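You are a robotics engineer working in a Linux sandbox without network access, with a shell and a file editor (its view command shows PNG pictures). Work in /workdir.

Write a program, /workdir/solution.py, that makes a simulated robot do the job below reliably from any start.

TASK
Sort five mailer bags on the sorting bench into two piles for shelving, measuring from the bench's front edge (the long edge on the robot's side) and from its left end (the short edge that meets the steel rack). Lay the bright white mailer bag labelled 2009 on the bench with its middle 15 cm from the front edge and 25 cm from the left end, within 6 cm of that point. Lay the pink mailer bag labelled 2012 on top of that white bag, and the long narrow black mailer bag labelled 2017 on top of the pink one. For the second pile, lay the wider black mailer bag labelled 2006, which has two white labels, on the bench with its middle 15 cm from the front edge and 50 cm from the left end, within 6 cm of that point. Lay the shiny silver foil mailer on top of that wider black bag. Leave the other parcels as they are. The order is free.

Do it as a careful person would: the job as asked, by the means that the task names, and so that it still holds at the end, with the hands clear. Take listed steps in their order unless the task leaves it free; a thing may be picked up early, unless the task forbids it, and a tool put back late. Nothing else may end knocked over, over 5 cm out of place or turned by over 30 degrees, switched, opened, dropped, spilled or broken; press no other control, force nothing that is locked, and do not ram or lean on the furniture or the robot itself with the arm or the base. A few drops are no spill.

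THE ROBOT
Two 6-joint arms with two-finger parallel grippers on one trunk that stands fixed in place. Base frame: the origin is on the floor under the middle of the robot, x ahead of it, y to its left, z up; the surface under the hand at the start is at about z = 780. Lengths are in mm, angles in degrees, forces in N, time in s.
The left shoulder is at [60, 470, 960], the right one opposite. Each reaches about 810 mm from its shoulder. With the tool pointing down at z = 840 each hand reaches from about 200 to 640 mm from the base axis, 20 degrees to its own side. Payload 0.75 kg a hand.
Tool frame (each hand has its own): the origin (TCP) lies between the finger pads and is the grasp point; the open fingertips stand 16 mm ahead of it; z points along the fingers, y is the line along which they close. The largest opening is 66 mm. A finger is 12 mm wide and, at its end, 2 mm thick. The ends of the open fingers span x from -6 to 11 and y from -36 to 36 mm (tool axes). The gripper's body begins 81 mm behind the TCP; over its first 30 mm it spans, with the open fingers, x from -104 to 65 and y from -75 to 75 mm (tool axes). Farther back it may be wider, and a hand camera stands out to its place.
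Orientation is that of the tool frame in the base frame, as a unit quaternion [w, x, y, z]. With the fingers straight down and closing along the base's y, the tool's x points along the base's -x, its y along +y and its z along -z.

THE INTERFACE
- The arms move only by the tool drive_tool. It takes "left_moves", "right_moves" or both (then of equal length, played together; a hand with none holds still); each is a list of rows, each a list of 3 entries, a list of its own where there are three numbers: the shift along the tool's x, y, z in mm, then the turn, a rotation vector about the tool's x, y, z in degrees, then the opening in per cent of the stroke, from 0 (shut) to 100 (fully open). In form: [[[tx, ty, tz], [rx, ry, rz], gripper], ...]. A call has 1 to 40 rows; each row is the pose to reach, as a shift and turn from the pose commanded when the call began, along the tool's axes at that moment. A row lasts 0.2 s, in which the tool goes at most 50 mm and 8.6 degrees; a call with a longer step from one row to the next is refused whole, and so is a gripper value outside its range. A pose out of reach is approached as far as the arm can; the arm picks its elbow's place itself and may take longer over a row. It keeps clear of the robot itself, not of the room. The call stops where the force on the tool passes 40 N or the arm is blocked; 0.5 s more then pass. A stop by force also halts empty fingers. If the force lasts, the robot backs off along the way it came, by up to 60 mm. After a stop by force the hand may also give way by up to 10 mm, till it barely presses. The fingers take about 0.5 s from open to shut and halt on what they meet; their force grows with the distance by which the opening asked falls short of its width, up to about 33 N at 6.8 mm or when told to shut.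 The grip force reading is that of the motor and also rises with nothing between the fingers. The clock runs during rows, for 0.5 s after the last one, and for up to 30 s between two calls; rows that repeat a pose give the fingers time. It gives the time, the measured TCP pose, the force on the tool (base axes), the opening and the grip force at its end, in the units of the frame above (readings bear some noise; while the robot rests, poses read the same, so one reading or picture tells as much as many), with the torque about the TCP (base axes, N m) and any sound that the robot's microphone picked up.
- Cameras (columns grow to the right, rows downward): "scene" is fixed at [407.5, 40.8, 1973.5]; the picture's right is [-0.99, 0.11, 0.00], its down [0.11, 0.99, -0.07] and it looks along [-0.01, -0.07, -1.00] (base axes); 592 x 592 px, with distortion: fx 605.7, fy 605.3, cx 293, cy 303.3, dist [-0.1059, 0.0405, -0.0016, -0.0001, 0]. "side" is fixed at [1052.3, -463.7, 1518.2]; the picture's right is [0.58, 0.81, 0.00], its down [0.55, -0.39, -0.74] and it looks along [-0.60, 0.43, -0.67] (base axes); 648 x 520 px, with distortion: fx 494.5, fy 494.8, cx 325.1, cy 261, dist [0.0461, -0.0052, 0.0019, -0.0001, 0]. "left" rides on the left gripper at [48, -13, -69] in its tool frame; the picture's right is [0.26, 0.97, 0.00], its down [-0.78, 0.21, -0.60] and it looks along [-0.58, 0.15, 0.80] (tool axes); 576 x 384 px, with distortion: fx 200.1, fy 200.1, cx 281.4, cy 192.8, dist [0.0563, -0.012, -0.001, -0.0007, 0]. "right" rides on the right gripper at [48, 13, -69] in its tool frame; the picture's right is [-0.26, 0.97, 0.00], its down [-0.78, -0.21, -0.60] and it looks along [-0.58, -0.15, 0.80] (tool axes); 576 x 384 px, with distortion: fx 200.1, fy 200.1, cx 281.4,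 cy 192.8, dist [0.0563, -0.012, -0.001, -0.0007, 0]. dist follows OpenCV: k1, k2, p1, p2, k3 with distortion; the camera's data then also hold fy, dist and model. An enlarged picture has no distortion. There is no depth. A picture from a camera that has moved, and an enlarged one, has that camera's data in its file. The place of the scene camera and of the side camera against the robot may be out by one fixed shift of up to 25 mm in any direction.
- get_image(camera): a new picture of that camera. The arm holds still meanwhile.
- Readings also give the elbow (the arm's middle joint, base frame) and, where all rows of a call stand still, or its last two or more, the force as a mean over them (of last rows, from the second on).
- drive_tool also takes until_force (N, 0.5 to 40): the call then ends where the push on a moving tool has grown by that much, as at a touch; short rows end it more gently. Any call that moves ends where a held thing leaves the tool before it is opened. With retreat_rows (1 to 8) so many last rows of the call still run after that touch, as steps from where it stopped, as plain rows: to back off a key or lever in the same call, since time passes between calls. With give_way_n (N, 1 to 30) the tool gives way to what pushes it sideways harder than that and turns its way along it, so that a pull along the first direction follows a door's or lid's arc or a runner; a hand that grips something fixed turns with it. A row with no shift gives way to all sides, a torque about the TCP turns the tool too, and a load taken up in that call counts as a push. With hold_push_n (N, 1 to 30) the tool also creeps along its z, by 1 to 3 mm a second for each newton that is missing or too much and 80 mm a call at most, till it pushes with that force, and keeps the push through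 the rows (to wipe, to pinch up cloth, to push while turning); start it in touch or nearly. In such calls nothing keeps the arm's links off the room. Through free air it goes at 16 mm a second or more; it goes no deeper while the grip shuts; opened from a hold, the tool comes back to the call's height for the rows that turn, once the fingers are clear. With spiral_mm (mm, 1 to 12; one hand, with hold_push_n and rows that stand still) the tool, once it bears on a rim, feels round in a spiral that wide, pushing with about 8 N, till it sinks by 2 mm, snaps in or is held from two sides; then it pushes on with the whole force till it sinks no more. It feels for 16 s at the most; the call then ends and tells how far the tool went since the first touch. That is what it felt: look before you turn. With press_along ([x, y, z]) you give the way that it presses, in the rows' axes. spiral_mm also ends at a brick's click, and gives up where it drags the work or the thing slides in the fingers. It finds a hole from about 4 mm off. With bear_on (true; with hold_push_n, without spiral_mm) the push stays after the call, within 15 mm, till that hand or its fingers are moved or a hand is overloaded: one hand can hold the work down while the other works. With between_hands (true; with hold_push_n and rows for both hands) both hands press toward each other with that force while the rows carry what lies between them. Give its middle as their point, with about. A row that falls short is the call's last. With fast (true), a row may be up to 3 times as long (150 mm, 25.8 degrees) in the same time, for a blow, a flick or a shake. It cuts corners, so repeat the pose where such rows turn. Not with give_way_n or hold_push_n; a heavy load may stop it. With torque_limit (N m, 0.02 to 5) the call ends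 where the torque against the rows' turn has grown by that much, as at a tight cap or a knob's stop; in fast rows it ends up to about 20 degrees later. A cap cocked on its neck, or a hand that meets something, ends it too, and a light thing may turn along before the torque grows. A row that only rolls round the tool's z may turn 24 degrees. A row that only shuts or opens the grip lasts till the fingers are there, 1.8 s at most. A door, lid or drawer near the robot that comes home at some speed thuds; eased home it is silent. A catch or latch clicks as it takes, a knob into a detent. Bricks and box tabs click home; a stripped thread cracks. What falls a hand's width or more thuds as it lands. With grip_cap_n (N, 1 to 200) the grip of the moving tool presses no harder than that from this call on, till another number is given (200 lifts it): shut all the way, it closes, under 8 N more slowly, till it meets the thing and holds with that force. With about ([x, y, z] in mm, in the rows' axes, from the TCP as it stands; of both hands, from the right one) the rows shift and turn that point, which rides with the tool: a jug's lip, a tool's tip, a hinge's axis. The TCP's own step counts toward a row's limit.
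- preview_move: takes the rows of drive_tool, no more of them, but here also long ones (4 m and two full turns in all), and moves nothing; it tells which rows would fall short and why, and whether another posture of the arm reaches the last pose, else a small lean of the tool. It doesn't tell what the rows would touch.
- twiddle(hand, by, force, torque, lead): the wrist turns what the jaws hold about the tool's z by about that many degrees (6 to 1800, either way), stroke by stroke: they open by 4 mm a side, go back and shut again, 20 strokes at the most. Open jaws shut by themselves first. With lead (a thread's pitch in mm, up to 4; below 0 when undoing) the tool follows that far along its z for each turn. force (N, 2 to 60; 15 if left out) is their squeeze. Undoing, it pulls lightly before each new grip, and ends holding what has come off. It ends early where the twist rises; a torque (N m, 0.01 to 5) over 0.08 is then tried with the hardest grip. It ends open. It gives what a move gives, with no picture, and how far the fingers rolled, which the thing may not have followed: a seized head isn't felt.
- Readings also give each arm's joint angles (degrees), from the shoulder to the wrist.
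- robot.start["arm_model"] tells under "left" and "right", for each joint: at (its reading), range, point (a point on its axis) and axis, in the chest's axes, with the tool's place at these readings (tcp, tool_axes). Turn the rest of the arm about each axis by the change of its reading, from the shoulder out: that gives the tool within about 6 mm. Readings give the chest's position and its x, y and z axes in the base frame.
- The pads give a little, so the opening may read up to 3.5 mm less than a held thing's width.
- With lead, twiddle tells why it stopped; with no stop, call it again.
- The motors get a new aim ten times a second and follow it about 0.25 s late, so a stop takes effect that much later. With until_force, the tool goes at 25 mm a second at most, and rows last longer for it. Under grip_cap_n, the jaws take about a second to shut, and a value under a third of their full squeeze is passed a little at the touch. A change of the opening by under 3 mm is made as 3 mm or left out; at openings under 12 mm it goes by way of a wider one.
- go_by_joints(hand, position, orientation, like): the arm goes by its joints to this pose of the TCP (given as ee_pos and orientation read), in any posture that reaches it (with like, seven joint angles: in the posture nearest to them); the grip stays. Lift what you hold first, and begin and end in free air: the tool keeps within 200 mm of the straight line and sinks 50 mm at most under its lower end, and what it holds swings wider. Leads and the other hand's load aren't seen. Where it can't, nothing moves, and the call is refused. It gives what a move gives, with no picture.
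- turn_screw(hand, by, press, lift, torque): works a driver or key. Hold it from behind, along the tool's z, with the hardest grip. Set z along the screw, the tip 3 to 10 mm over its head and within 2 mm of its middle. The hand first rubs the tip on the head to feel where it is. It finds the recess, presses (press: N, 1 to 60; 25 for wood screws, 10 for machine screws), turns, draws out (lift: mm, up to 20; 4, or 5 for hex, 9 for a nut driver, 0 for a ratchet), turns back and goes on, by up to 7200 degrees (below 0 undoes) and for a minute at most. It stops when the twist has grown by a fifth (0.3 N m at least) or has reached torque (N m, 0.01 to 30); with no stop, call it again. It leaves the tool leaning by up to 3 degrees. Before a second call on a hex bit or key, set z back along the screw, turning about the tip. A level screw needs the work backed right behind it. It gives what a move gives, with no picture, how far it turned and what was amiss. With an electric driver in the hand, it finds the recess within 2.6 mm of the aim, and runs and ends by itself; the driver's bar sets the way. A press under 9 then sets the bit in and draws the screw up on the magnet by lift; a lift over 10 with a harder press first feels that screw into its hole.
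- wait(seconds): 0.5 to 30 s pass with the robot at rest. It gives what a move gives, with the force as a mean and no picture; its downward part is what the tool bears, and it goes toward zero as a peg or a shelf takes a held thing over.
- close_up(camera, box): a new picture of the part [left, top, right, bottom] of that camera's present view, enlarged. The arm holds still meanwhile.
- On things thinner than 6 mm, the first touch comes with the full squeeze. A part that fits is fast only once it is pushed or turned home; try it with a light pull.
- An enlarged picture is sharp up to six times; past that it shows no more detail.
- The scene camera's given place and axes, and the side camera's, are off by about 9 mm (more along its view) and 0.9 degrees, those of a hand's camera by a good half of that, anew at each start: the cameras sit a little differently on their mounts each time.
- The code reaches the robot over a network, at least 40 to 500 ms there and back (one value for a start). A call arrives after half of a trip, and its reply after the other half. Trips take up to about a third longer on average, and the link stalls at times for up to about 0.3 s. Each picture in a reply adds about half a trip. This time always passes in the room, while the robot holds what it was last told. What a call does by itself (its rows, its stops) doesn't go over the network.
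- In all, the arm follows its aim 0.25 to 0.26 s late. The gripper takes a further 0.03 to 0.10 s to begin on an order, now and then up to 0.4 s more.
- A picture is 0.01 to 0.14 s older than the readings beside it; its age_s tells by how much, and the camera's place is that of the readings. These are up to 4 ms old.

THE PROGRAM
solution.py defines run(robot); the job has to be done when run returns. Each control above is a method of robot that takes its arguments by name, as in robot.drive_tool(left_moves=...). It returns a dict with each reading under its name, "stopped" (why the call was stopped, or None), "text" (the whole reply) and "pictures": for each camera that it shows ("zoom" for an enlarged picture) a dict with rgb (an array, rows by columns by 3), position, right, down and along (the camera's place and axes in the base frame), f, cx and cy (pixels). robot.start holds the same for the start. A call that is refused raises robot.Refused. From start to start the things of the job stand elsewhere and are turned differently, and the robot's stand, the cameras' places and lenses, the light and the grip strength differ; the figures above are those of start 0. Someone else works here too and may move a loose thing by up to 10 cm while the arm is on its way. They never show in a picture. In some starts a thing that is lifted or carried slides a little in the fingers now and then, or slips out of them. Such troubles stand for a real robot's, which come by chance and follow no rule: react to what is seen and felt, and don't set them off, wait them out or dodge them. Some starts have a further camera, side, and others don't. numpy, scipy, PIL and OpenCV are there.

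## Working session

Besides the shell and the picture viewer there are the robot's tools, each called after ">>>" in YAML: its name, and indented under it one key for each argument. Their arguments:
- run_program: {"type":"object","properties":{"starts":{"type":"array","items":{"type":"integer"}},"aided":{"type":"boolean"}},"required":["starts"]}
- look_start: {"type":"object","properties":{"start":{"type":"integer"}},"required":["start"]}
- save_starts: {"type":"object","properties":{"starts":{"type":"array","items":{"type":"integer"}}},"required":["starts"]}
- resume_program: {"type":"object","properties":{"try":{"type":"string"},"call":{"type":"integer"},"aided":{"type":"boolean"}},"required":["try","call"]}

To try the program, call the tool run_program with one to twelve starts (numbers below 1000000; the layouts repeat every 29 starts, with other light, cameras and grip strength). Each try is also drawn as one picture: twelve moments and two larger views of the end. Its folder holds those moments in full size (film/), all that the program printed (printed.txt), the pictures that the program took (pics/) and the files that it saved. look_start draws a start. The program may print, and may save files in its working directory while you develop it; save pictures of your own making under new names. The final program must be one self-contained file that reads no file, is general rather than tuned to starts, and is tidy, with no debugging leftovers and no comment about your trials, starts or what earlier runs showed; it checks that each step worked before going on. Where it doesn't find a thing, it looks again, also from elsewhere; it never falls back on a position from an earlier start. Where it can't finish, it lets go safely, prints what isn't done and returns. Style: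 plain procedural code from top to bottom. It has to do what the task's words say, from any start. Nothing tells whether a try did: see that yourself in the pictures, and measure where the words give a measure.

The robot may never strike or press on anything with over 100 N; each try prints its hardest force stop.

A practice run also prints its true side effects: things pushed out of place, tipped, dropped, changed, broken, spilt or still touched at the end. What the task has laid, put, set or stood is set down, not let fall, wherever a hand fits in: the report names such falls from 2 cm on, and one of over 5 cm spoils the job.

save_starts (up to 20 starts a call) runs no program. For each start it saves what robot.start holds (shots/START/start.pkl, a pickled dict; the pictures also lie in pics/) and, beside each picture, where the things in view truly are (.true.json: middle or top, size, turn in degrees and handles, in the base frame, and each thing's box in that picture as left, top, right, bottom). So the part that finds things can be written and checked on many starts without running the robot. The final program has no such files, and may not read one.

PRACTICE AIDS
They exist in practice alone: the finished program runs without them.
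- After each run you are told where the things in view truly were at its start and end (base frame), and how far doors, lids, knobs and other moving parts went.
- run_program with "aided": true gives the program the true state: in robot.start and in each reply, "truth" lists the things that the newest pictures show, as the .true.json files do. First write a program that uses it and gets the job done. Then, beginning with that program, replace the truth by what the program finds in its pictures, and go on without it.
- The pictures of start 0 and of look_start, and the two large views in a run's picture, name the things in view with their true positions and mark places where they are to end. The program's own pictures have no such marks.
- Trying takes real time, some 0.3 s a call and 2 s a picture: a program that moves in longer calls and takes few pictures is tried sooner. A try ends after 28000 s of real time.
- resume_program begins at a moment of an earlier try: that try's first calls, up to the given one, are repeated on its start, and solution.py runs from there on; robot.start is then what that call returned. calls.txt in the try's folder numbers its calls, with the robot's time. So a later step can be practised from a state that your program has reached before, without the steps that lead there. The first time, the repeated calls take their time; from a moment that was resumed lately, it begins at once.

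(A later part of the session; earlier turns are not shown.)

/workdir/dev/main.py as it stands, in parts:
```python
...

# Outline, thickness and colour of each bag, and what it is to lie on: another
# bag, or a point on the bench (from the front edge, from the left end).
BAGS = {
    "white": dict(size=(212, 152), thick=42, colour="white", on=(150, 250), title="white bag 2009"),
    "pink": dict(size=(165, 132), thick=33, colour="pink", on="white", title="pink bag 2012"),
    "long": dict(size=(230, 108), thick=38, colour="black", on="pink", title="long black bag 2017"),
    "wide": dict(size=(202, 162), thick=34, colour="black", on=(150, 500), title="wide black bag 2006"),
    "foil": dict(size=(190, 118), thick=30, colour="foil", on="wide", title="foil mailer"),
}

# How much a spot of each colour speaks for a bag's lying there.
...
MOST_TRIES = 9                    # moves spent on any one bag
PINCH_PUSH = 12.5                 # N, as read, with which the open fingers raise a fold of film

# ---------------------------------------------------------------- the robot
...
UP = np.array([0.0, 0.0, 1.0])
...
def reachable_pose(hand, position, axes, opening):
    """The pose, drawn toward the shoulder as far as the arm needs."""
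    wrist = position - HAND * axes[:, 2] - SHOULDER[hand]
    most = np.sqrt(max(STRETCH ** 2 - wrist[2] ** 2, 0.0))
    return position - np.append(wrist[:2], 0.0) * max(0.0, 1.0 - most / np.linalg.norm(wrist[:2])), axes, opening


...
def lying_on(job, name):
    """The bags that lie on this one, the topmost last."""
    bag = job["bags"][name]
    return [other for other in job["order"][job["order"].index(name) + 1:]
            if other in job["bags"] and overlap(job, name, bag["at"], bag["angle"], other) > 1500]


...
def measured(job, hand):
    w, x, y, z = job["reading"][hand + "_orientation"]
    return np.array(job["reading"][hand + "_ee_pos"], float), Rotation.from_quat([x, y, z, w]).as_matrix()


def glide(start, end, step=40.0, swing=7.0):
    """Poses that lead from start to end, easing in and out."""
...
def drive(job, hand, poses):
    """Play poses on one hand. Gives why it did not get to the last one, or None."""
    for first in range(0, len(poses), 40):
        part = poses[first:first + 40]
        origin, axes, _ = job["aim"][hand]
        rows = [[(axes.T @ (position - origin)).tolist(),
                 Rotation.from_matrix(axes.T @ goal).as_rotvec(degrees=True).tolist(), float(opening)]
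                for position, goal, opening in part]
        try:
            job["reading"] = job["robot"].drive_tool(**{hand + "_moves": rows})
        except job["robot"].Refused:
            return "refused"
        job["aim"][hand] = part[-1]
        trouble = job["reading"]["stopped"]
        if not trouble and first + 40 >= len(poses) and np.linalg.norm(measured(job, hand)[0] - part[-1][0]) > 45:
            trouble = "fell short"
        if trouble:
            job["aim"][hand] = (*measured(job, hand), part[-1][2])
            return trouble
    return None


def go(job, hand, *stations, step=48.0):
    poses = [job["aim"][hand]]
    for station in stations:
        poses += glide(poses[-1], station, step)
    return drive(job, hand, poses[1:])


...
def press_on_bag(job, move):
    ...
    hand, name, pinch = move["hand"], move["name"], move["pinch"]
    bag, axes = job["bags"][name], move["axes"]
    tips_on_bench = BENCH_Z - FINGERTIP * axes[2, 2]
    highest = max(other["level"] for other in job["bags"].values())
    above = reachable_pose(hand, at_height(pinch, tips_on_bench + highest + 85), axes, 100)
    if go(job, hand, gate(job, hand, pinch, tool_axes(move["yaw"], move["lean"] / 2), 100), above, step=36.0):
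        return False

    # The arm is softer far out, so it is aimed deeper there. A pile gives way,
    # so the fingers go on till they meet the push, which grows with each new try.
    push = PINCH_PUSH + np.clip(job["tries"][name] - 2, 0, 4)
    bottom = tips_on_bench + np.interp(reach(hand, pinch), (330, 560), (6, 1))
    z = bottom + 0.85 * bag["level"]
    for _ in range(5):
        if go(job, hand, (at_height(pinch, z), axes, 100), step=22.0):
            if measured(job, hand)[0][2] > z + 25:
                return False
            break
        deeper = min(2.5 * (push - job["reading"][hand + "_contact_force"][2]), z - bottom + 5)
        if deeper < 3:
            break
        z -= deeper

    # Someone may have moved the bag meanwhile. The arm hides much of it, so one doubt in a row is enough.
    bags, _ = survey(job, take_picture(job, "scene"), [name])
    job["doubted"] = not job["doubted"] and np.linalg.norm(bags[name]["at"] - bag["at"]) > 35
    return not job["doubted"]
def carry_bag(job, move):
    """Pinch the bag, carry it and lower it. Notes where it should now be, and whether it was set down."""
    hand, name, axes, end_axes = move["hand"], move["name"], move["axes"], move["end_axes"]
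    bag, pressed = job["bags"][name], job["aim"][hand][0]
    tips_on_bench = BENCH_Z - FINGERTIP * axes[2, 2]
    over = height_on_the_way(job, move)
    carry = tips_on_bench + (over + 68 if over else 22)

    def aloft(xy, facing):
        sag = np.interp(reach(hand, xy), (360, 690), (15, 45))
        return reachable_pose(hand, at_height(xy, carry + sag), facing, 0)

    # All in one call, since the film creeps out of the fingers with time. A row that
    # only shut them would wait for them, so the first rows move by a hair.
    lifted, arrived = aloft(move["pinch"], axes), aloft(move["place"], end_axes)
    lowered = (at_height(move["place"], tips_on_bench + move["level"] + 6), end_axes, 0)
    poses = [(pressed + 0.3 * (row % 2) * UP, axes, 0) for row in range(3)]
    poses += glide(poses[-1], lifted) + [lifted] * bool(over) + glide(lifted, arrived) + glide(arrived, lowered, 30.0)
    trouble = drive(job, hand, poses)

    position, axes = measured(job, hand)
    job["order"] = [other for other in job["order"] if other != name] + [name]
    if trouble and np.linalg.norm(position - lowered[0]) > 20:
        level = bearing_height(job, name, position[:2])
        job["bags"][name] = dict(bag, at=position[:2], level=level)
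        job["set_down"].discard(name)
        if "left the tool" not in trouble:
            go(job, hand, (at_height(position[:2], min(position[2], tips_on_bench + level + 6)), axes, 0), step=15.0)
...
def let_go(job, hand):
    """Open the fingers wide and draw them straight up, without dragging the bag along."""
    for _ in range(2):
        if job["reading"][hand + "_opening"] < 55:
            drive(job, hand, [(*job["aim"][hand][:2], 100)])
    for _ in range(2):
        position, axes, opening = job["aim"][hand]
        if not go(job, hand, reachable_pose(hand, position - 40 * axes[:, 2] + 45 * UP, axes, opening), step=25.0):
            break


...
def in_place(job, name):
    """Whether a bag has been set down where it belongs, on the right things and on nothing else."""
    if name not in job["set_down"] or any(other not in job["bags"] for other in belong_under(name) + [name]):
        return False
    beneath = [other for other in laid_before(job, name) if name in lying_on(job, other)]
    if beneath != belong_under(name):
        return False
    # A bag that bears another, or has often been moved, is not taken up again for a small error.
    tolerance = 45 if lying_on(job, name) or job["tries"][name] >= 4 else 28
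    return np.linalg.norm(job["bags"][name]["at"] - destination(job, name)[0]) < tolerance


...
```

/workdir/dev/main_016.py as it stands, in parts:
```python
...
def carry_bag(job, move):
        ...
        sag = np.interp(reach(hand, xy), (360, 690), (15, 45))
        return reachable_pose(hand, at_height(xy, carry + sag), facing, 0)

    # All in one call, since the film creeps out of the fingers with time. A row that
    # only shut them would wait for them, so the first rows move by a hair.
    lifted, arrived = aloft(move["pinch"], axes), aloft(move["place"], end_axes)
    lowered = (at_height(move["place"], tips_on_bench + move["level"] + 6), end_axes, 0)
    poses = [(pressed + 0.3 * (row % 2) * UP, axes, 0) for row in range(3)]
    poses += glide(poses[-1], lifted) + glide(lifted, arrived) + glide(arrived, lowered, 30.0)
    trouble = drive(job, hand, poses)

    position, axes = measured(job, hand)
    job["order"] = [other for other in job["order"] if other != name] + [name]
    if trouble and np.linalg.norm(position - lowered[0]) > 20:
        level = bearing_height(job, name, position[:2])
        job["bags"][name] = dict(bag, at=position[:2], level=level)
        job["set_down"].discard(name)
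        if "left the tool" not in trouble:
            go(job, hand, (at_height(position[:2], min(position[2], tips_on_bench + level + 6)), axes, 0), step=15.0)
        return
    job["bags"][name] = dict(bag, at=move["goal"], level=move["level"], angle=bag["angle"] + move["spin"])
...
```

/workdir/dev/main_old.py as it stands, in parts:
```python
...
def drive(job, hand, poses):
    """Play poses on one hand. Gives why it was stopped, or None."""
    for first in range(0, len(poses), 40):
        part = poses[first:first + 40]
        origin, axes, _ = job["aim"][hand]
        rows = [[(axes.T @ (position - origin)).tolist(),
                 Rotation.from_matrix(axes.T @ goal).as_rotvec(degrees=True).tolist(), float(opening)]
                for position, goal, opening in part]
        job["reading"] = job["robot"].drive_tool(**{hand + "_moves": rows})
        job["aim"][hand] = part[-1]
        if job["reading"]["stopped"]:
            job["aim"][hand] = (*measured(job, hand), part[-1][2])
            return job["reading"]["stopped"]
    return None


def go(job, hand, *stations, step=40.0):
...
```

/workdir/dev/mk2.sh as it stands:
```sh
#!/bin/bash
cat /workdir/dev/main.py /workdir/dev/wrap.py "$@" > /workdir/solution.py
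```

```bash
cd /workdir && cp dev/main.py dev/main_017.py && python3 - <<'EOF'
s=open('dev/main.py').read()
def rep(a,b):
    global s
    assert s.count(a)==1,(a,s.count(a))
    s=s.replace(a,b)
rep('''# Outline, thickness and colour of each bag, and what it is to lie on: another
# bag, or a point on the bench (from the front edge, from the left end).
BAGS = {
    "white": dict(size=(212, 152), thick=42, colour="white", on=(150, 250), title="white bag 2009"),
    "pink": dict(size=(165, 132), thick=33, colour="pink", on="white", title="pink bag 2012"),
    "long": dict(size=(230, 108), thick=38, colour="black", on="pink", title="long black bag 2017"),
    "wide": dict(size=(202, 162), thick=34, colour="black", on=(150, 500), title="wide black bag 2006"),
    "foil": dict(size=(190, 118), thick=30, colour="foil", on="wide", title="foil mailer"),
}
''','''# Outline, thickness and colour of each bag, the push in N with which open fingers raise a fold of it,
# and what it is to lie on: another bag, or a point on the bench (from the front edge, from the left end).
BAGS = {
    "white": dict(size=(212, 152), thick=42, colour="white", push=13, on=(150, 250), title="white bag 2009"),
    "pink": dict(size=(165, 132), thick=33, colour="pink", push=16, on="white", title="pink bag 2012"),
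    "long": dict(size=(230, 108), thick=38, colour="black", push=18, on="pink", title="long black bag 2017"),
    "wide": dict(size=(202, 162), thick=34, colour="black", push=13, on=(150, 500), title="wide black bag 2006"),
    "foil": dict(size=(190, 118), thick=30, colour="foil", push=13, on="wide", title="foil mailer"),
}
''')
rep('''PINCH_PUSH = 12.5                 # N, as read, with which the open fingers raise a fold of film
''','''PILE_PUSH = 9.5                   # N; a harder push on a pile would pinch the bag below as well

# Rise and opening, stage by stage. Film can cling to a fingertip, and comes off if the fingers move as they rise.
RELEASE = ((0, 60), (29, 60), (29, 100), (49, 100), (49, 45), (49, 100), (90, 100))
''')
rep('''        job["aim"][hand] = part[-1]
        trouble = job["reading"]["stopped"]
        if not trouble and first + 40 >= len(poses) and np.linalg.norm(measured(job, hand)[0] - part[-1][0]) > 45:
            trouble = "fell short"
        if trouble:
            job["aim"][hand] = (*measured(job, hand), part[-1][2])
            return trouble
    return None
''','''        if job["reading"]["stopped"]:
            job["aim"][hand] = (*measured(job, hand), part[-1][2])
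            return job["reading"]["stopped"]
        job["aim"][hand] = part[-1]
    return "fell short" if np.linalg.norm(measured(job, hand)[0] - poses[-1][0]) > 60 else None
''')
rep('''    # The arm is softer far out, so it is aimed deeper there. A pile gives way,
    # so the fingers go on till they meet the push, which grows with each new try.
    push = PINCH_PUSH + np.clip(job["tries"][name] - 2, 0, 4)
''','''    # The arm is softer far out, so it is aimed deeper there. It then goes on
    # till it meets the push, which on a pile grows with each new try.
    push = np.interp(bag["level"], (0, 25), (BAGS[name]["push"], PILE_PUSH + np.clip(job["tries"][name] - 3, 0, 4)))
''')
rep("z - bottom + 5)","z - bottom + 12)")
rep("over + 68 if over","over + 58 if over")
rep('''    poses += glide(poses[-1], lifted) + [lifted] * bool(over) + glide(lifted, arrived) + glide(arrived, lowered, 30.0)
    trouble = drive(job, hand, poses)
''','''    poses += glide(poses[-1], lifted) + glide(lifted, arrived) + glide(arrived, lowered, 30.0)
    # Once the bag is down, the aim comes back up just enough to take the arm's push off it.
    poses += [(lowered[0] + rise * UP, end_axes, 0) for rise in (0, 9, 18)]
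    trouble = drive(job, hand, poses)
''')
rep('''    """Open the fingers wide and draw them straight up, without dragging the bag along."""
    for _ in range(2):
        if job["reading"][hand + "_opening"] < 55:
            drive(job, hand, [(*job["aim"][hand][:2], 100)])
    for _ in range(2):
        position, axes, opening = job["aim"][hand]
        if not go(job, hand, reachable_pose(hand, position - 40 * axes[:, 2] + 45 * UP, axes, opening), step=25.0):
            break
''','''    """Open the fingers and draw them up out of the bag."""
    position, axes, opening = job["aim"][hand]
    away = (UP - axes[:, 2]) / 2
    for rise, opening in RELEASE if opening == 0 else RELEASE[-1:]:
        pose = reachable_pose(hand, position + rise * away, axes, opening) if rise else (position, axes, opening)
        if go(job, hand, pose, step=25.0):
            go(job, hand, pose, step=25.0)
''')
rep('''    tolerance = 45 if lying_on(job, name) or job["tries"][name] >= 4 else 28
''','''    tolerance = 45 if lying_on(job, name) or job["tries"][name] >= 4 else 34 if name in ("long", "foil") else 28
''')
open('dev/main.py','w').write(s)
EOF
dev/mk2.sh; python3 -m py_compile solution.py; sed -n '/^def carry_bag/,/^# ---/p' dev/main.py
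```

```text
def carry_bag(job, move):
    """Pinch the bag, carry it and lower it. Notes where it should now be, and whether it was set down."""
    hand, name, axes, end_axes = move["hand"], move["name"], move["axes"], move["end_axes"]
    bag, pressed = job["bags"][name], job["aim"][hand][0]
    tips_on_bench = BENCH_Z - FINGERTIP * axes[2, 2]
    over = height_on_the_way(job, move)
    carry = tips_on_bench + (over + 58 if over else 22)

    def aloft(xy, facing):
        sag = np.interp(reach(hand, xy), (360, 690), (15, 45))
        return reachable_pose(hand, at_height(xy, carry + sag), facing, 0)

    # All in one call, since the film creeps out of the fingers with time. A row that
    # only shut them would wait for them, so the first rows move by a hair.
    lifted, arrived = aloft(move["pinch"], axes), aloft(move["place"], end_axes)
    lowered = (at_height(move["place"], tips_on_bench + move["level"] + 6), end_axes, 0)
    poses = [(pressed + 0.3 * (row % 2) * UP, axes, 0) for row in range(3)]
    poses += glide(poses[-1], lifted) + glide(lifted, arrived) + glide(arrived, lowered, 30.0)
    # Once the bag is down, the aim comes back up just enough to take the arm's push off it.
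    poses += [(lowered[0] + rise * UP, end_axes, 0) for rise in (0, 9, 18)]
    trouble = drive(job, hand, poses)

    position, axes = measured(job, hand)
    job["order"] = [other for other in job["order"] if other != name] + [name]
    if trouble and np.linalg.norm(position - lowered[0]) > 20:
        level = bearing_height(job, name, position[:2])
        job["bags"][name] = dict(bag, at=position[:2], level=level)
        job["set_down"].discard(name)
        if "left the tool" not in trouble:
            go(job, hand, (at_height(position[:2], min(position[2], tips_on_bench + level + 6)), axes, 0), step=15.0)
        return
    job["bags"][name] = dict(bag, at=move["goal"], level=move["level"], angle=bag["angle"] + move["spin"])
    # Pinched film can read as no opening at all; after a long move the next picture tells if it came along.
    if trouble or job["reading"][hand + "_opening"] > 0.1 or np.linalg.norm(move["goal"] - bag["at"]) > 80:
        job["set_down"].add(name)


def let_go(job, hand):
    """Open the fingers and draw them up out of the bag."""
    position, axes, opening = job["aim"][hand]
    away = (UP - axes[:, 2]) / 2
    for rise, opening in RELEASE if opening == 0 else RELEASE[-1:]:
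        pose = reachable_pose(hand, position + rise * away, axes, opening) if rise else (position, axes, opening)
        if go(job, hand, pose, step=25.0):
            go(job, hand, pose, step=25.0)


# ---------------------------------------------------------------- what to do next
```

>>> run_program:
  starts: [19,24,8,6,18,21,20,22,26,133,7,3]
  aided: true

```text
start 19: the program ran to its end; ended at 262 s after 110 calls; force stops 0; side effects: none; picture: runs/021_start19/film.png
truly, at the start (base frame, mm): mailer bag middle [618.0, 323.0, 807.0], turned -86.0 degrees; sorting bench front top [365.0, -450.0, 780.0], turned -90.0 degrees; mailer bag middle [630.0, 105.0, 800.0], turned -13.0 degrees; mailer bag middle [650.0, -108.0, 805.0], turned 176.0 degrees; mailer bag middle [379.0, -301.0, 803.0], turned 0.0 degrees; foil mailer middle [601.0, -290.0, 799.0], turned 0.0 degrees; parcel box middle [740.0, 680.0, 1179.0], turned -92.0 degrees
truly, at the end (base frame, mm): mailer bag middle [390.0, 136.0, 796.0]; sorting bench front top [365.0, -450.0, 780.0], turned -90.0 degrees; mailer bag middle [398.0, 129.0, 833.0]; mailer bag middle [400.0, 131.0, 863.0]; mailer bag middle [394.0, -111.0, 796.0]; foil mailer middle [368.0, -133.0, 830.0]; parcel box middle [610.0, -615.0, 810.0], turned -94.0 degrees; parcel box middle [600.0, -475.0, 815.0], turned -84.0 degrees
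truly, parts that move: flat kitchen scale tare button slides from 0 (shut) to 2 (open) mm: -0 at the start, -0 to -0 on the way, -0 at the end
Both piles are laid.
whL piL loR loL wiR foR | real 661 wh 15/z16 pi 11/z53 lo 3/z83 wi 14/z16 fo 34/z50

start 24: the program ran to its end; ended at 251 s after 109 calls; force stops 0; side effects: none; picture: runs/021_start24/film.png
truly, at the start (base frame, mm): mailer bag middle [576.0, 367.0, 807.0], turned 81.0 degrees; sorting bench front top [315.0, -400.0, 780.0], turned -90.0 degrees; mailer bag middle [568.0, 118.0, 800.0], turned -90.0 degrees; mailer bag middle [592.0, -67.0, 805.0], turned 174.0 degrees; mailer bag middle [331.0, -198.0, 803.0], turned -7.0 degrees; foil mailer middle [585.0, -222.0, 799.0], turned -175.0 degrees; parcel box middle [550.0, -425.0, 815.0], turned -84.0 degrees
truly, at the end (base frame, mm): mailer bag middle [339.0, 189.0, 797.0]; sorting bench front top [315.0, -400.0, 780.0], turned -90.0 degrees; mailer bag middle [346.0, 184.0, 836.0]; mailer bag middle [347.0, 175.0, 871.0]; mailer bag middle [339.0, -58.0, 795.0]; foil mailer middle [340.0, -63.0, 832.0]; parcel box middle [560.0, -565.0, 810.0], turned -94.0 degrees; parcel box middle [550.0, -425.0, 815.0], turned -84.0 degrees
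truly, parts that move: flat kitchen scale tare button slides from 0 (shut) to 2 (open) mm: -0 at the start, -0 to -0 on the way, -0 at the end
Both piles are laid.
whL piL loR loL wiR foR | real 625 wh 12/z17 pi 9/z56 lo 9/z91 wi 9/z15 fo 5/z52

start 8: the program ran to its end; ended at 277 s after 124 calls; force stops 0; side effects: none; picture: runs/021_start8/film.png
truly, at the start (base frame, mm): mailer bag middle [592.0, 309.0, 807.0], turned 99.0 degrees; sorting bench front top [365.0, -450.0, 780.0], turned -90.0 degrees; mailer bag middle [631.0, 58.0, 800.0], turned -87.0 degrees; mailer bag middle [643.0, -129.0, 805.0], turned -164.0 degrees; mailer bag middle [391.0, -300.0, 803.0], turned -178.0 degrees; foil mailer middle [601.0, -290.0, 799.0], turned 0.0 degrees; parcel box middle [600.0, -475.0, 815.0], turned -84.0 degrees; parcel box middle [740.0, 680.0, 1179.0], turned -92.0 degrees
truly, at the end (base frame, mm): mailer bag middle [389.0, 137.0, 796.0]; sorting bench front top [365.0, -450.0, 780.0], turned -90.0 degrees; mailer bag middle [401.0, 218.0, 808.0]; mailer bag middle [399.0, 170.0, 848.0]; mailer bag middle [393.0, -106.0, 795.0]; foil mailer middle [390.0, -101.0, 831.0]; parcel box middle [610.0, -615.0, 810.0], turned -94.0 degrees; parcel box middle [600.0, -475.0, 815.0], turned -84.0 degrees
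truly, parts that move: flat kitchen scale tare button slides from 0 (shut) to 2 (open) mm: -0 at the start, -0 to -0 on the way, -0 at the end
Both piles are laid.
whL piL loR loL loL wiR foR | real 740 wh 14/z16 pi 82/z28 lo 48/z68 wi 10/z15 fo 6/z51

start 6: the program ran to its end; ended at 234 s after 110 calls; force stops 0; side effects: none; picture: runs/021_start6/film.png
truly, at the start (base frame, mm): mailer bag middle [598.0, 289.0, 807.0], turned 103.0 degrees; sorting bench front top [365.0, -450.0, 780.0], turned -90.0 degrees; mailer bag middle [631.0, 55.0, 800.0], turned 1.0 degrees; mailer bag middle [677.0, -136.0, 805.0], turned -180.0 degrees; mailer bag middle [379.0, -301.0, 803.0], turned 0.0 degrees; foil mailer middle [623.0, -304.0, 799.0], turned 178.0 degrees; parcel box middle [740.0, 680.0, 1179.0], turned -92.0 degrees
truly, at the end (base frame, mm): mailer bag middle [378.0, 143.0, 795.0]; sorting bench front top [365.0, -450.0, 780.0], turned -90.0 degrees; mailer bag middle [366.0, 155.0, 827.0]; mailer bag middle [375.0, 162.0, 860.0]; mailer bag middle [399.0, -101.0, 796.0]; foil mailer middle [417.0, -100.0, 831.0]; parcel box middle [610.0, -615.0, 810.0], turned -94.0 degrees; parcel box middle [600.0, -475.0, 815.0], turned -84.0 degrees
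truly, parts that move: flat kitchen scale tare button slides from 0 (shut) to 2 (open) mm: -0 at the start, -0 to -0 on the way, -0 at the end
Both piles are laid.
whL piL loR loL wiR foR | real 615 wh 10/z15 pi 17/z47 lo 11/z80 wi 14/z16 fo 18/z51

start 18: the program ran to its end; ended at 233 s after 109 calls; force stops 0; side effects: none; picture: runs/021_start18/film.png
truly, at the start (base frame, mm): mailer bag middle [563.0, 319.0, 807.0], turned -94.0 degrees; sorting bench front top [315.0, -400.0, 780.0], turned -90.0 degrees; mailer bag middle [568.0, 118.0, 800.0], turned -90.0 degrees; mailer bag middle [566.0, -74.0, 805.0], turned 0.0 degrees; mailer bag middle [329.0, -251.0, 803.0], turned 0.0 degrees; foil mailer middle [588.0, -208.0, 799.0], turned -2.0 degrees; parcel box middle [550.0, -425.0, 815.0], turned -84.0 degrees
truly, at the end (base frame, mm): mailer bag middle [332.0, 209.0, 796.0]; sorting bench front top [315.0, -400.0, 780.0], turned -90.0 degrees; mailer bag middle [342.0, 221.0, 834.0]; mailer bag middle [339.0, 229.0, 868.0]; mailer bag middle [345.0, -46.0, 795.0]; foil mailer middle [338.0, -42.0, 831.0]; parcel box middle [560.0, -565.0, 810.0], turned -94.0 degrees; parcel box middle [550.0, -425.0, 815.0], turned -84.0 degrees
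truly, parts that move: flat kitchen scale tare button slides from 0 (shut) to 2 (open) mm: -0 at the start, -0 to -0 on the way, -0 at the end
Both piles are laid.
whL piL loR loL wiR foR | real 583 wh 9/z16 pi 16/z54 lo 9/z88 wi 11/z15 fo 8/z51

start 21: the program ran to its end; ended at 220 s after 109 calls; force stops 0; side effects: none; picture: runs/021_start21/film.png
truly, at the start (base frame, mm): mailer bag middle [617.0, 304.0, 807.0], turned -84.0 degrees; sorting bench front top [365.0, -450.0, 780.0], turned -90.0 degrees; mailer bag middle [618.0, 68.0, 800.0], turned -90.0 degrees; mailer bag middle [615.0, -139.0, 805.0], turned -177.0 degrees; mailer bag middle [363.0, -258.0, 803.0], turned -95.0 degrees; foil mailer middle [628.0, -294.0, 799.0], turned -170.0 degrees
truly, at the end (base frame, mm): mailer bag middle [384.0, 148.0, 796.0]; sorting bench front top [365.0, -450.0, 780.0], turned -90.0 degrees; mailer bag middle [381.0, 141.0, 837.0]; mailer bag middle [388.0, 130.0, 867.0]; mailer bag middle [382.0, -98.0, 795.0]; foil mailer middle [382.0, -96.0, 833.0]; parcel box middle [610.0, -615.0, 810.0], turned -94.0 degrees; parcel box middle [600.0, -475.0, 815.0], turned -84.0 degrees
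truly, parts that move: flat kitchen scale tare button slides from 0 (shut) to 2 (open) mm: -0 at the start, -0 to -0 on the way, -0 at the end
Both piles are laid.
whL piL loR loL wiR foR | real 586 wh 2/z16 pi 8/z57 lo 13/z87 wi 4/z15 fo 2/z53

start 20: the program ran to its end; ended at 315 s after 125 calls; force stops 0; side effects: none; picture: runs/021_start20/film.png
truly, at the start (base frame, mm): mailer bag middle [641.0, 321.0, 807.0], turned -88.0 degrees; sorting bench front top [365.0, -450.0, 780.0], turned -90.0 degrees; mailer bag middle [603.0, 109.0, 800.0], turned -2.0 degrees; mailer bag middle [631.0, -99.0, 805.0], turned -179.0 degrees; mailer bag middle [363.0, -274.0, 803.0], turned 178.0 degrees; foil mailer middle [630.0, -274.0, 799.0], turned 1.0 degrees; parcel box middle [740.0, 680.0, 1179.0], turned -92.0 degrees
truly, at the end (base frame, mm): mailer bag middle [381.0, 149.0, 795.0]; sorting bench front top [365.0, -450.0, 780.0], turned -90.0 degrees; mailer bag middle [386.0, 162.0, 832.0]; mailer bag middle [379.0, 148.0, 864.0]; mailer bag middle [400.0, -115.0, 795.0]; foil mailer middle [386.0, -103.0, 830.0]; parcel box middle [610.0, -615.0, 810.0], turned -94.0 degrees; parcel box middle [600.0, -475.0, 815.0], turned -84.0 degrees
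Both piles are laid.
whL piL loR loL wiR foR ! foR | real 823 wh 4/z15 pi 14/z52 lo 16/z84 wi 21/z15 fo 18/z50

start 22: the program ran to its end; ended at 245 s after 110 calls; force stops 0; side effects: none; picture: runs/021_start22/film.png
truly, at the start (base frame, mm): mailer bag middle [616.0, 248.0, 807.0], turned -90.0 degrees; sorting bench front top [365.0, -450.0, 780.0], turned -90.0 degrees; mailer bag middle [618.0, 68.0, 800.0], turned -90.0 degrees; mailer bag middle [647.0, -128.0, 805.0], turned -14.0 degrees; mailer bag middle [379.0, -301.0, 803.0], turned 0.0 degrees; foil mailer middle [590.0, -296.0, 799.0], turned -173.0 degrees
truly, at the end (base frame, mm): mailer bag middle [384.0, 145.0, 796.0]; sorting bench front top [365.0, -450.0, 780.0], turned -90.0 degrees; mailer bag middle [373.0, 140.0, 833.0]; mailer bag middle [372.0, 139.0, 866.0]; mailer bag middle [391.0, -108.0, 795.0]; foil mailer middle [401.0, -100.0, 833.0]; parcel box middle [610.0, -615.0, 810.0], turned -94.0 degrees; parcel box middle [600.0, -475.0, 815.0], turned -84.0 degrees
truly, parts that move: flat kitchen scale tare button slides from 0 (shut) to 2 (open) mm: -0 at the start, -0 to -0 on the way, -0 at the end
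Both piles are laid.
whL piL loR loL wiR foR | real 628 wh 5/z16 pi 12/z53 lo 1/z86 wi 10/z15 fo 13/z53

start 26: the program ran to its end; ended at 251 s after 109 calls; force stops 0; side effects: none; picture: runs/021_start26/film.png
truly, at the start (base frame, mm): mailer bag middle [603.0, 294.0, 807.0], turned -99.0 degrees; sorting bench front top [365.0, -450.0, 780.0], turned -90.0 degrees; mailer bag middle [618.0, 68.0, 800.0], turned -90.0 degrees; mailer bag middle [616.0, -124.0, 805.0], turned 0.0 degrees; mailer bag middle [368.0, -298.0, 803.0], turned -173.0 degrees; foil mailer middle [634.0, -272.0, 799.0], turned -175.0 degrees
truly, at the end (base frame, mm): mailer bag middle [383.0, 143.0, 796.0]; sorting bench front top [365.0, -450.0, 780.0], turned -90.0 degrees; mailer bag middle [392.0, 155.0, 833.0]; mailer bag middle [388.0, 150.0, 866.0]; mailer bag middle [405.0, -90.0, 795.0]; foil mailer middle [438.0, -100.0, 828.0]; parcel box middle [610.0, -615.0, 810.0], turned -94.0 degrees; parcel box middle [600.0, -475.0, 815.0], turned -84.0 degrees
truly, parts that move: flat kitchen scale tare button slides from 0 (shut) to 2 (open) mm: -0 at the start, -0 to -0 on the way, -0 at the end
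Both piles are laid.
whL piL loR loL wiR foR | real 647 wh 7/z16 pi 15/z53 lo 6/z86 wi 22/z15 fo 34/z48

start 133: the program ran to its end; ended at 266 s after 126 calls; force stops 0; side effects: none; picture: runs/021_start133/film.png
truly, at the start (base frame, mm): mailer bag middle [622.0, 301.0, 807.0], turned -91.0 degrees; sorting bench front top [365.0, -450.0, 780.0], turned -90.0 degrees; mailer bag middle [618.0, 68.0, 800.0], turned -90.0 degrees; mailer bag middle [640.0, -113.0, 805.0], turned -177.0 degrees; mailer bag middle [379.0, -301.0, 803.0], turned 0.0 degrees; foil mailer middle [601.0, -290.0, 799.0], turned 0.0 degrees; parcel box middle [740.0, 680.0, 1179.0], turned -92.0 degrees
truly, at the end (base frame, mm): mailer bag middle [390.0, 143.0, 796.0]; sorting bench front top [365.0, -450.0, 780.0], turned -90.0 degrees; mailer bag middle [384.0, 154.0, 835.0]; mailer bag middle [388.0, 147.0, 867.0]; mailer bag middle [392.0, -97.0, 795.0]; foil mailer middle [387.0, -98.0, 833.0]; parcel box middle [610.0, -615.0, 810.0], turned -94.0 degrees; parcel box middle [600.0, -475.0, 815.0], turned -84.0 degrees
truly, parts that move: flat kitchen scale tare button slides from 0 (shut) to 2 (open) mm: -0 at the start, -0 to -0 on the way, -0 at the end
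Both piles are laid.
whL piL loR loL ! loL wiR foR | real 704 wh 9/z16 pi 13/z55 lo 8/z87 wi 8/z15 fo 5/z53

start 7: the program ran to its end; ended at 222 s after 110 calls; force stops 0; side effects: none; picture: runs/021_start7/film.png
truly, at the start (base frame, mm): mailer bag middle [562.0, 342.0, 807.0], turned 97.0 degrees; sorting bench front top [315.0, -400.0, 780.0], turned -90.0 degrees; mailer bag middle [580.0, 125.0, 800.0], turned 5.0 degrees; mailer bag middle [566.0, -74.0, 805.0], turned 0.0 degrees; mailer bag middle [329.0, -251.0, 803.0], turned 0.0 degrees; foil mailer middle [542.0, -243.0, 799.0], turned -5.0 degrees; parcel box middle [690.0, 730.0, 1179.0], turned -92.0 degrees; parcel box middle [550.0, -425.0, 815.0], turned -84.0 degrees
truly, at the end (base frame, mm): mailer bag middle [342.0, 192.0, 796.0]; sorting bench front top [315.0, -400.0, 780.0], turned -90.0 degrees; mailer bag middle [362.0, 191.0, 838.0]; mailer bag middle [358.0, 202.0, 871.0]; mailer bag middle [346.0, -52.0, 795.0]; foil mailer middle [371.0, -39.0, 832.0]; parcel box middle [560.0, -565.0, 810.0], turned -94.0 degrees; parcel box middle [550.0, -425.0, 815.0], turned -84.0 degrees
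truly, parts that move: flat kitchen scale tare button slides from 0 (shut) to 2 (open) mm: -0 at the start, -0 to -0 on the way, -0 at the end
Both piles are laid.
whL piL loR loL wiR foR | real 582 wh 11/z16 pi 20/z58 lo 12/z91 wi 11/z15 fo 28/z52

start 3: the program ran to its end; ended at 262 s after 117 calls; force stops 0; side effects: none; picture: runs/021_start3/film.png
truly, at the start (base frame, mm): mailer bag middle [622.0, 278.0, 807.0], turned -90.0 degrees; sorting bench front top [365.0, -450.0, 780.0], turned -90.0 degrees; mailer bag middle [633.0, 82.0, 800.0], turned 99.0 degrees; mailer bag middle [616.0, -124.0, 805.0], turned 0.0 degrees; mailer bag middle [379.0, -301.0, 803.0], turned 0.0 degrees; foil mailer middle [602.0, -302.0, 799.0], turned 174.0 degrees; parcel box middle [600.0, -475.0, 815.0], turned -84.0 degrees; parcel box middle [740.0, 680.0, 1179.0], turned -92.0 degrees
truly, at the end (base frame, mm): mailer bag middle [390.0, 143.0, 796.0]; sorting bench front top [365.0, -450.0, 780.0], turned -90.0 degrees; mailer bag middle [397.0, 134.0, 832.0]; mailer bag middle [387.0, 143.0, 862.0]; mailer bag middle [392.0, -121.0, 795.0]; foil mailer middle [385.0, -117.0, 831.0]; parcel box middle [610.0, -615.0, 810.0], turned -94.0 degrees; parcel box middle [600.0, -475.0, 815.0], turned -84.0 degrees
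truly, parts that move: flat kitchen scale tare button slides from 0 (shut) to 2 (open) mm: -0 at the start, -0 to -0 on the way, -0 at the end
Both piles are laid.
whL piL loR? loR loL wiR foR | real 686 wh 9/z16 pi 11/z52 lo 13/z82 wi 22/z15 fo 8/z51
```

```bash
cd /workdir && python3 dev/mv.py 'runs/021_start8' '' 14 | cut -c1-170; python3 dev/lg.py runs/021_start8 30 105 sp | cut -c1-260; ls runs/021_start8/pics | grep scene.png | tr '\n' ' '
```

```text
runs/021_start8
  whiteL lv0>0 ln 0 rel   6 sp   2 press z 32 F 18  off 7,-6     mv  4 | dt7.4 op 7.7 z 27 F -1 bag -1,0,-7 | end -1,-11 z17
  pink L lv0>42 ln30 rel -53 sp -24 press z 19 F 14  off -14,13   mv  3 | dt8.0 op 2.2 z 64 F -7 bag 17,-10,-8 | end 8,9 z57
  long R lv0>0 ln27 rel   2 sp -18 press z 24 F 19  off -5,-2    mv  7 | dt7.6 op 1.3 z 32 F  4 bag 21,-6,-10 | end 19,4 z17
  long L lv0>75 ln 0 rel  -1 sp -12 press z 20 F 21  off -14,15   mv  8 | dt7.8 op 1.3 z 99 F -6 bag 11,-12,-29 | end -2,-3 z64
  long L lv75>75 ln 0 rel   2 sp   0 press z 84 F  8  off 5,-6     mv  1 | dt7.8 op 0.6 z102 F -5 bag -0,1,-30 | end -10,2 z68
  wide R lv0>0 ln 0 rel   1 sp   4 press z 27 F 16  off 2,1      mv  1 | dt7.0 op 1.9 z 30 F  2 bag 2,0,-10 | end 4,-2 z15
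  foil R lv0>34 ln 0 rel  -0 sp 100 press z 22 F 12  off -2,-5    mv  3 | dt9.5 op 1.9 z 61 F -2 bag -2,2,-10 | end -3,2 z51
36 t73 wh 393,140 a-6 l0 e4,3 z17 0.00/1.0|pi 636,62 a18 l0 e5,4 z20 0.00/1.0|lo 642,-133 a18 l0 e-1,-4 z25 0.00/1.0|wi 390,-301 a-94 l0 e-1,-1 z23 0.00/1.0|fo 603,-295 a-2 l0 e2,-5 z19 0.00/1.0|
  PLAN left pink 393,140 lv42 pinch 616,76 yaw -35 lean 30 spin -24
41 t87 pi 636,62 a18 l0 e2,4 z16 0.00/0.4|
52 t110 wh 393,143 a-6 l0 e5,6 z16 0.00/0.2|pi 403,142 a-6 l42 e2,-7 z57 0.00/1.0|lo 642,-133 a18 l0 e-1,-4 z25 0.00/1.0|wi 390,-301 a-94 l0 e-1,-1 z23 0.00/1.0|fo 603,-295 a-2 l0 e2,-5 z19 0.00/1.0|
  PLAN right long 390,-19 lv0 pinch 642,-133 yaw 20 lean 27 spin -18
56 t123 lo 642,-133 a18 l0 e-8,-6 z23 0.00/0.1|
67 t145 wh 393,143 a-6 l0 e5,6 z16 0.00/0.2|pi 403,142 a-6 l42 e2,-7 z57 0.00/1.0|lo 405,-16 a6 l0 e-4,-1 z17 0.00/1.0|wi 390,-301 a-94 l0 e-1,-1 z23 0.00/1.0|fo 603,-295 a-2 l0 e2,-5 z19 0.00/1.0|
  PLAN left long 403,142 lv75 pinch 398,-6 yaw 5 lean 0 spin -12
71 t157 lo 405,-16 a2 l0 e-7,7 z18 0.00/0.1|
82 t178 wh 393,143 a-6 l0 e5,6 z16 0.00/0.1|pi 409,168 a-6 l42 e3,-46 z32 0.00/0.3|lo 406,131 a-6 l75 e5,-8 z64 0.00/1.0|wi 390,-301 a-94 l0 e-1,-1 z23 0.00/1.0|fo 603,-295 a-2 l0 e2,-5 z19 0.00/1.0|
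  PLAN left long 409,168 lv75 pinch 406,131 yaw -4 lean 0 spin 0
85 t188 lo 406,131 a-6 l75 e5,-7 z63 0.00/0.1|
96 t209 wh 393,143 a-6 l0 e4,6 z16 0.00/0.3|pi 409,174 a-6 l42 e8,-44 z28 0.00/0.1|lo 406,165 a-6 l75 e7,-5 z68 0.00/1.0|wi 390,-301 a-94 l0 e-1,-1 z23 0.00/1.0|fo 603,-295 a-2 l0 e2,-5 z19 0.00/1.0|
  PLAN right wide 390,-102 lv0 pinch 390,-301 yaw 87 lean 0 spin 4
99 t220 wi 387,-304 a86 l0 e-5,-4 z19 0.00/0.0|
000_scene.png 006_scene.png 007_scene.png 026_scene.png 027_scene.png 031_scene.png 045_scene.png 051_scene.png 065_scene.png 070_scene.png 083_scene.png 088_scene.png 101_scene.png 105_scene.png 117_scene.png 120_scene.png 132_scene.png 135_scene.png 147_scene.png 
```

```bash
cd /workdir && python3 - <<'EOF'
import cv2,numpy as np
ims=[]
for n in ('065','083','101','117'):
    im=cv2.imread(f'runs/021_start8/pics/{n}_scene.png'); ims.append(cv2.resize(im[230:420,190:380],(480,480),interpolation=cv2.INTER_CUBIC))
cv2.imwrite('dev/sheet.png',np.hstack(ims))
EOF
python3 dev/lg.py runs/021_start8 68 82 d | cut -c1-160; python3 dev/mv.py 'runs/021_*' long 14 | grep 'long L'| cut -c1-170
```

```text
     68 t153.7 l rows22 g100 p384,16,915 F-17,23,-3 op65.9 j0,91,60 bag 409,-15,797 
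     69 t155.9 l rows7 g100 p396,-4,800 F-16,23,11 op65.3 j0,78,60 bag 410,-19,798 
     70 t157.1 l rows2 g100 p398,-7,800 F-16,22,21 op65.9 j0,77,60 bag 412,-22,798 
     72 t164.9 l rows21 g0 p395,155,879 F-6,5,-6 op1.3 j0,69,36 bag 406,143,850 
     73 t166.1 l rows1 g60 p395,155,879 F-5,4,-6 op39.4 j0,69,36 bag 402,140,845 
     74 t167.5 l rows3 g60 p394,157,899 F-1,0,-10 op39.4 j0,73,36 bag 401,139,844 
     75 t168.7 l rows1 g100 p394,156,901 F6,-6,-6 op65.9 j0,73,36 bag 401,139,844 
     76 t169.9 l rows2 g100 p394,156,918 F-0,0,-10 op65.9 j0,76,36 bag 401,139,844 
     77 t171.2 l rows1 g45 p393,156,920 F-1,2,-9 op30.1 j0,76,37 bag 401,139,844 
     78 t172.4 l rows1 g100 p394,156,921 F6,-6,-5 op65.9 j0,76,37 bag 401,139,844 
     79 t173.8 l rows3 g100 p397,153,959 F-1,1,-8 op65.9 j0,83,37 bag 401,139,844 
     80 t177.0 l rows12 g100 p248,636,1014 F-8,-8,-8 op65.9 j-0,81,0 bag 401,139,844 
  long L lv0>75 ln 0 rel  -3 sp   8 press z 20 F 18  off 10,-3    mv  1 | dt5.4 op 0.0 z155 F -6 STOP 10/21 slip bag 9,3,-137 | end -8,-128 z18
  long L lv0>75 ln 0 rel  -1 sp   8 press z 20 F 20  off 5,-4     mv  0 | dt7.2 op 2.2 z102 F -4 bag -6,-5,-14 | end -6,-6 z87
  long L lv0>75 ln 3 rel   3 sp   0 press z 20 F 17  off 4,7      mv  3 | dt7.5 op 9.6 z101 F -9 bag -2,0,-11 | end -4,9 z88
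  long L lv0>75 ln12 rel -36 sp   8 press z 22 F 20  off -2,-11   mv  4 | dt8.8 op 2.1 z101 F -2 bag -1,2,-17 | end -0,12 z83
  long L lv0>75 ln 3 rel  -3 sp  12 press z 19 F 17  off -19,-12  mv  3 | dt8.4 op 1.1 z101 F -2 bag 7,16,-12 | end 5,7 z84
  long L lv0>75 ln 3 rel  -5 sp -12 press z 19 F 18  off 5,-0     mv  3 | dt7.4 op 8.4 z 99 F -4 bag 2,-11,-7 | end -1,-13 z87
  long L lv0>75 ln 3 rel  -4 sp  -8 press z 18 F 18  off 7,10     mv  2 | dt7.4 op 5.8 z102 F -4 bag -5,-9,-12 | end -7,-8 z86
  long L lv0>75 ln 0 rel   1 sp -16 press z 16 F 17  off -6,-11   mv  4 | dt7.7 op 8.4 z101 F -5 bag 6,5,-5 | end 2,5 z91
  long L lv0>75 ln 0 rel  -5 sp -16 press z 18 F 18  off 3,-10    mv  4 | dt7.8 op 5.7 z101 F -4 bag -4,2,-12 | end -7,15 z86
  long L lv0>75 ln 0 rel  -4 sp   8 press z 21 F 19  off 1,6      mv  5 | dt7.5 op 7.3 z 99 F -4 bag -3,2,-14 | end -3,3 z82
  long L lv0>75 ln 6 rel   2 sp   8 press z 18 F 21  off -3,12    mv  6 | dt7.1 op 0.0 z101 F -1 bag 10,-1,-20 | end 5,7 z80
  long L lv0>75 ln 6 rel  -3 sp  -4 press z 20 F 18  off 7,20     mv  8 | dt6.7 op 9.8 z100 F -8 bag -5,-14,-7 | end -9,-6 z91
  long L lv0>75 ln 0 rel  -1 sp -12 press z 20 F 21  off -14,15   mv  8 | dt7.8 op 1.3 z 99 F -6 bag 11,-12,-29 | end -2,-3 z64
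  long L lv75>75 ln 0 rel   2 sp   0 press z 84 F  8  off 5,-6     mv  1 | dt7.8 op 0.6 z102 F -5 bag -0,1,-30 | end -10,2 z68
```

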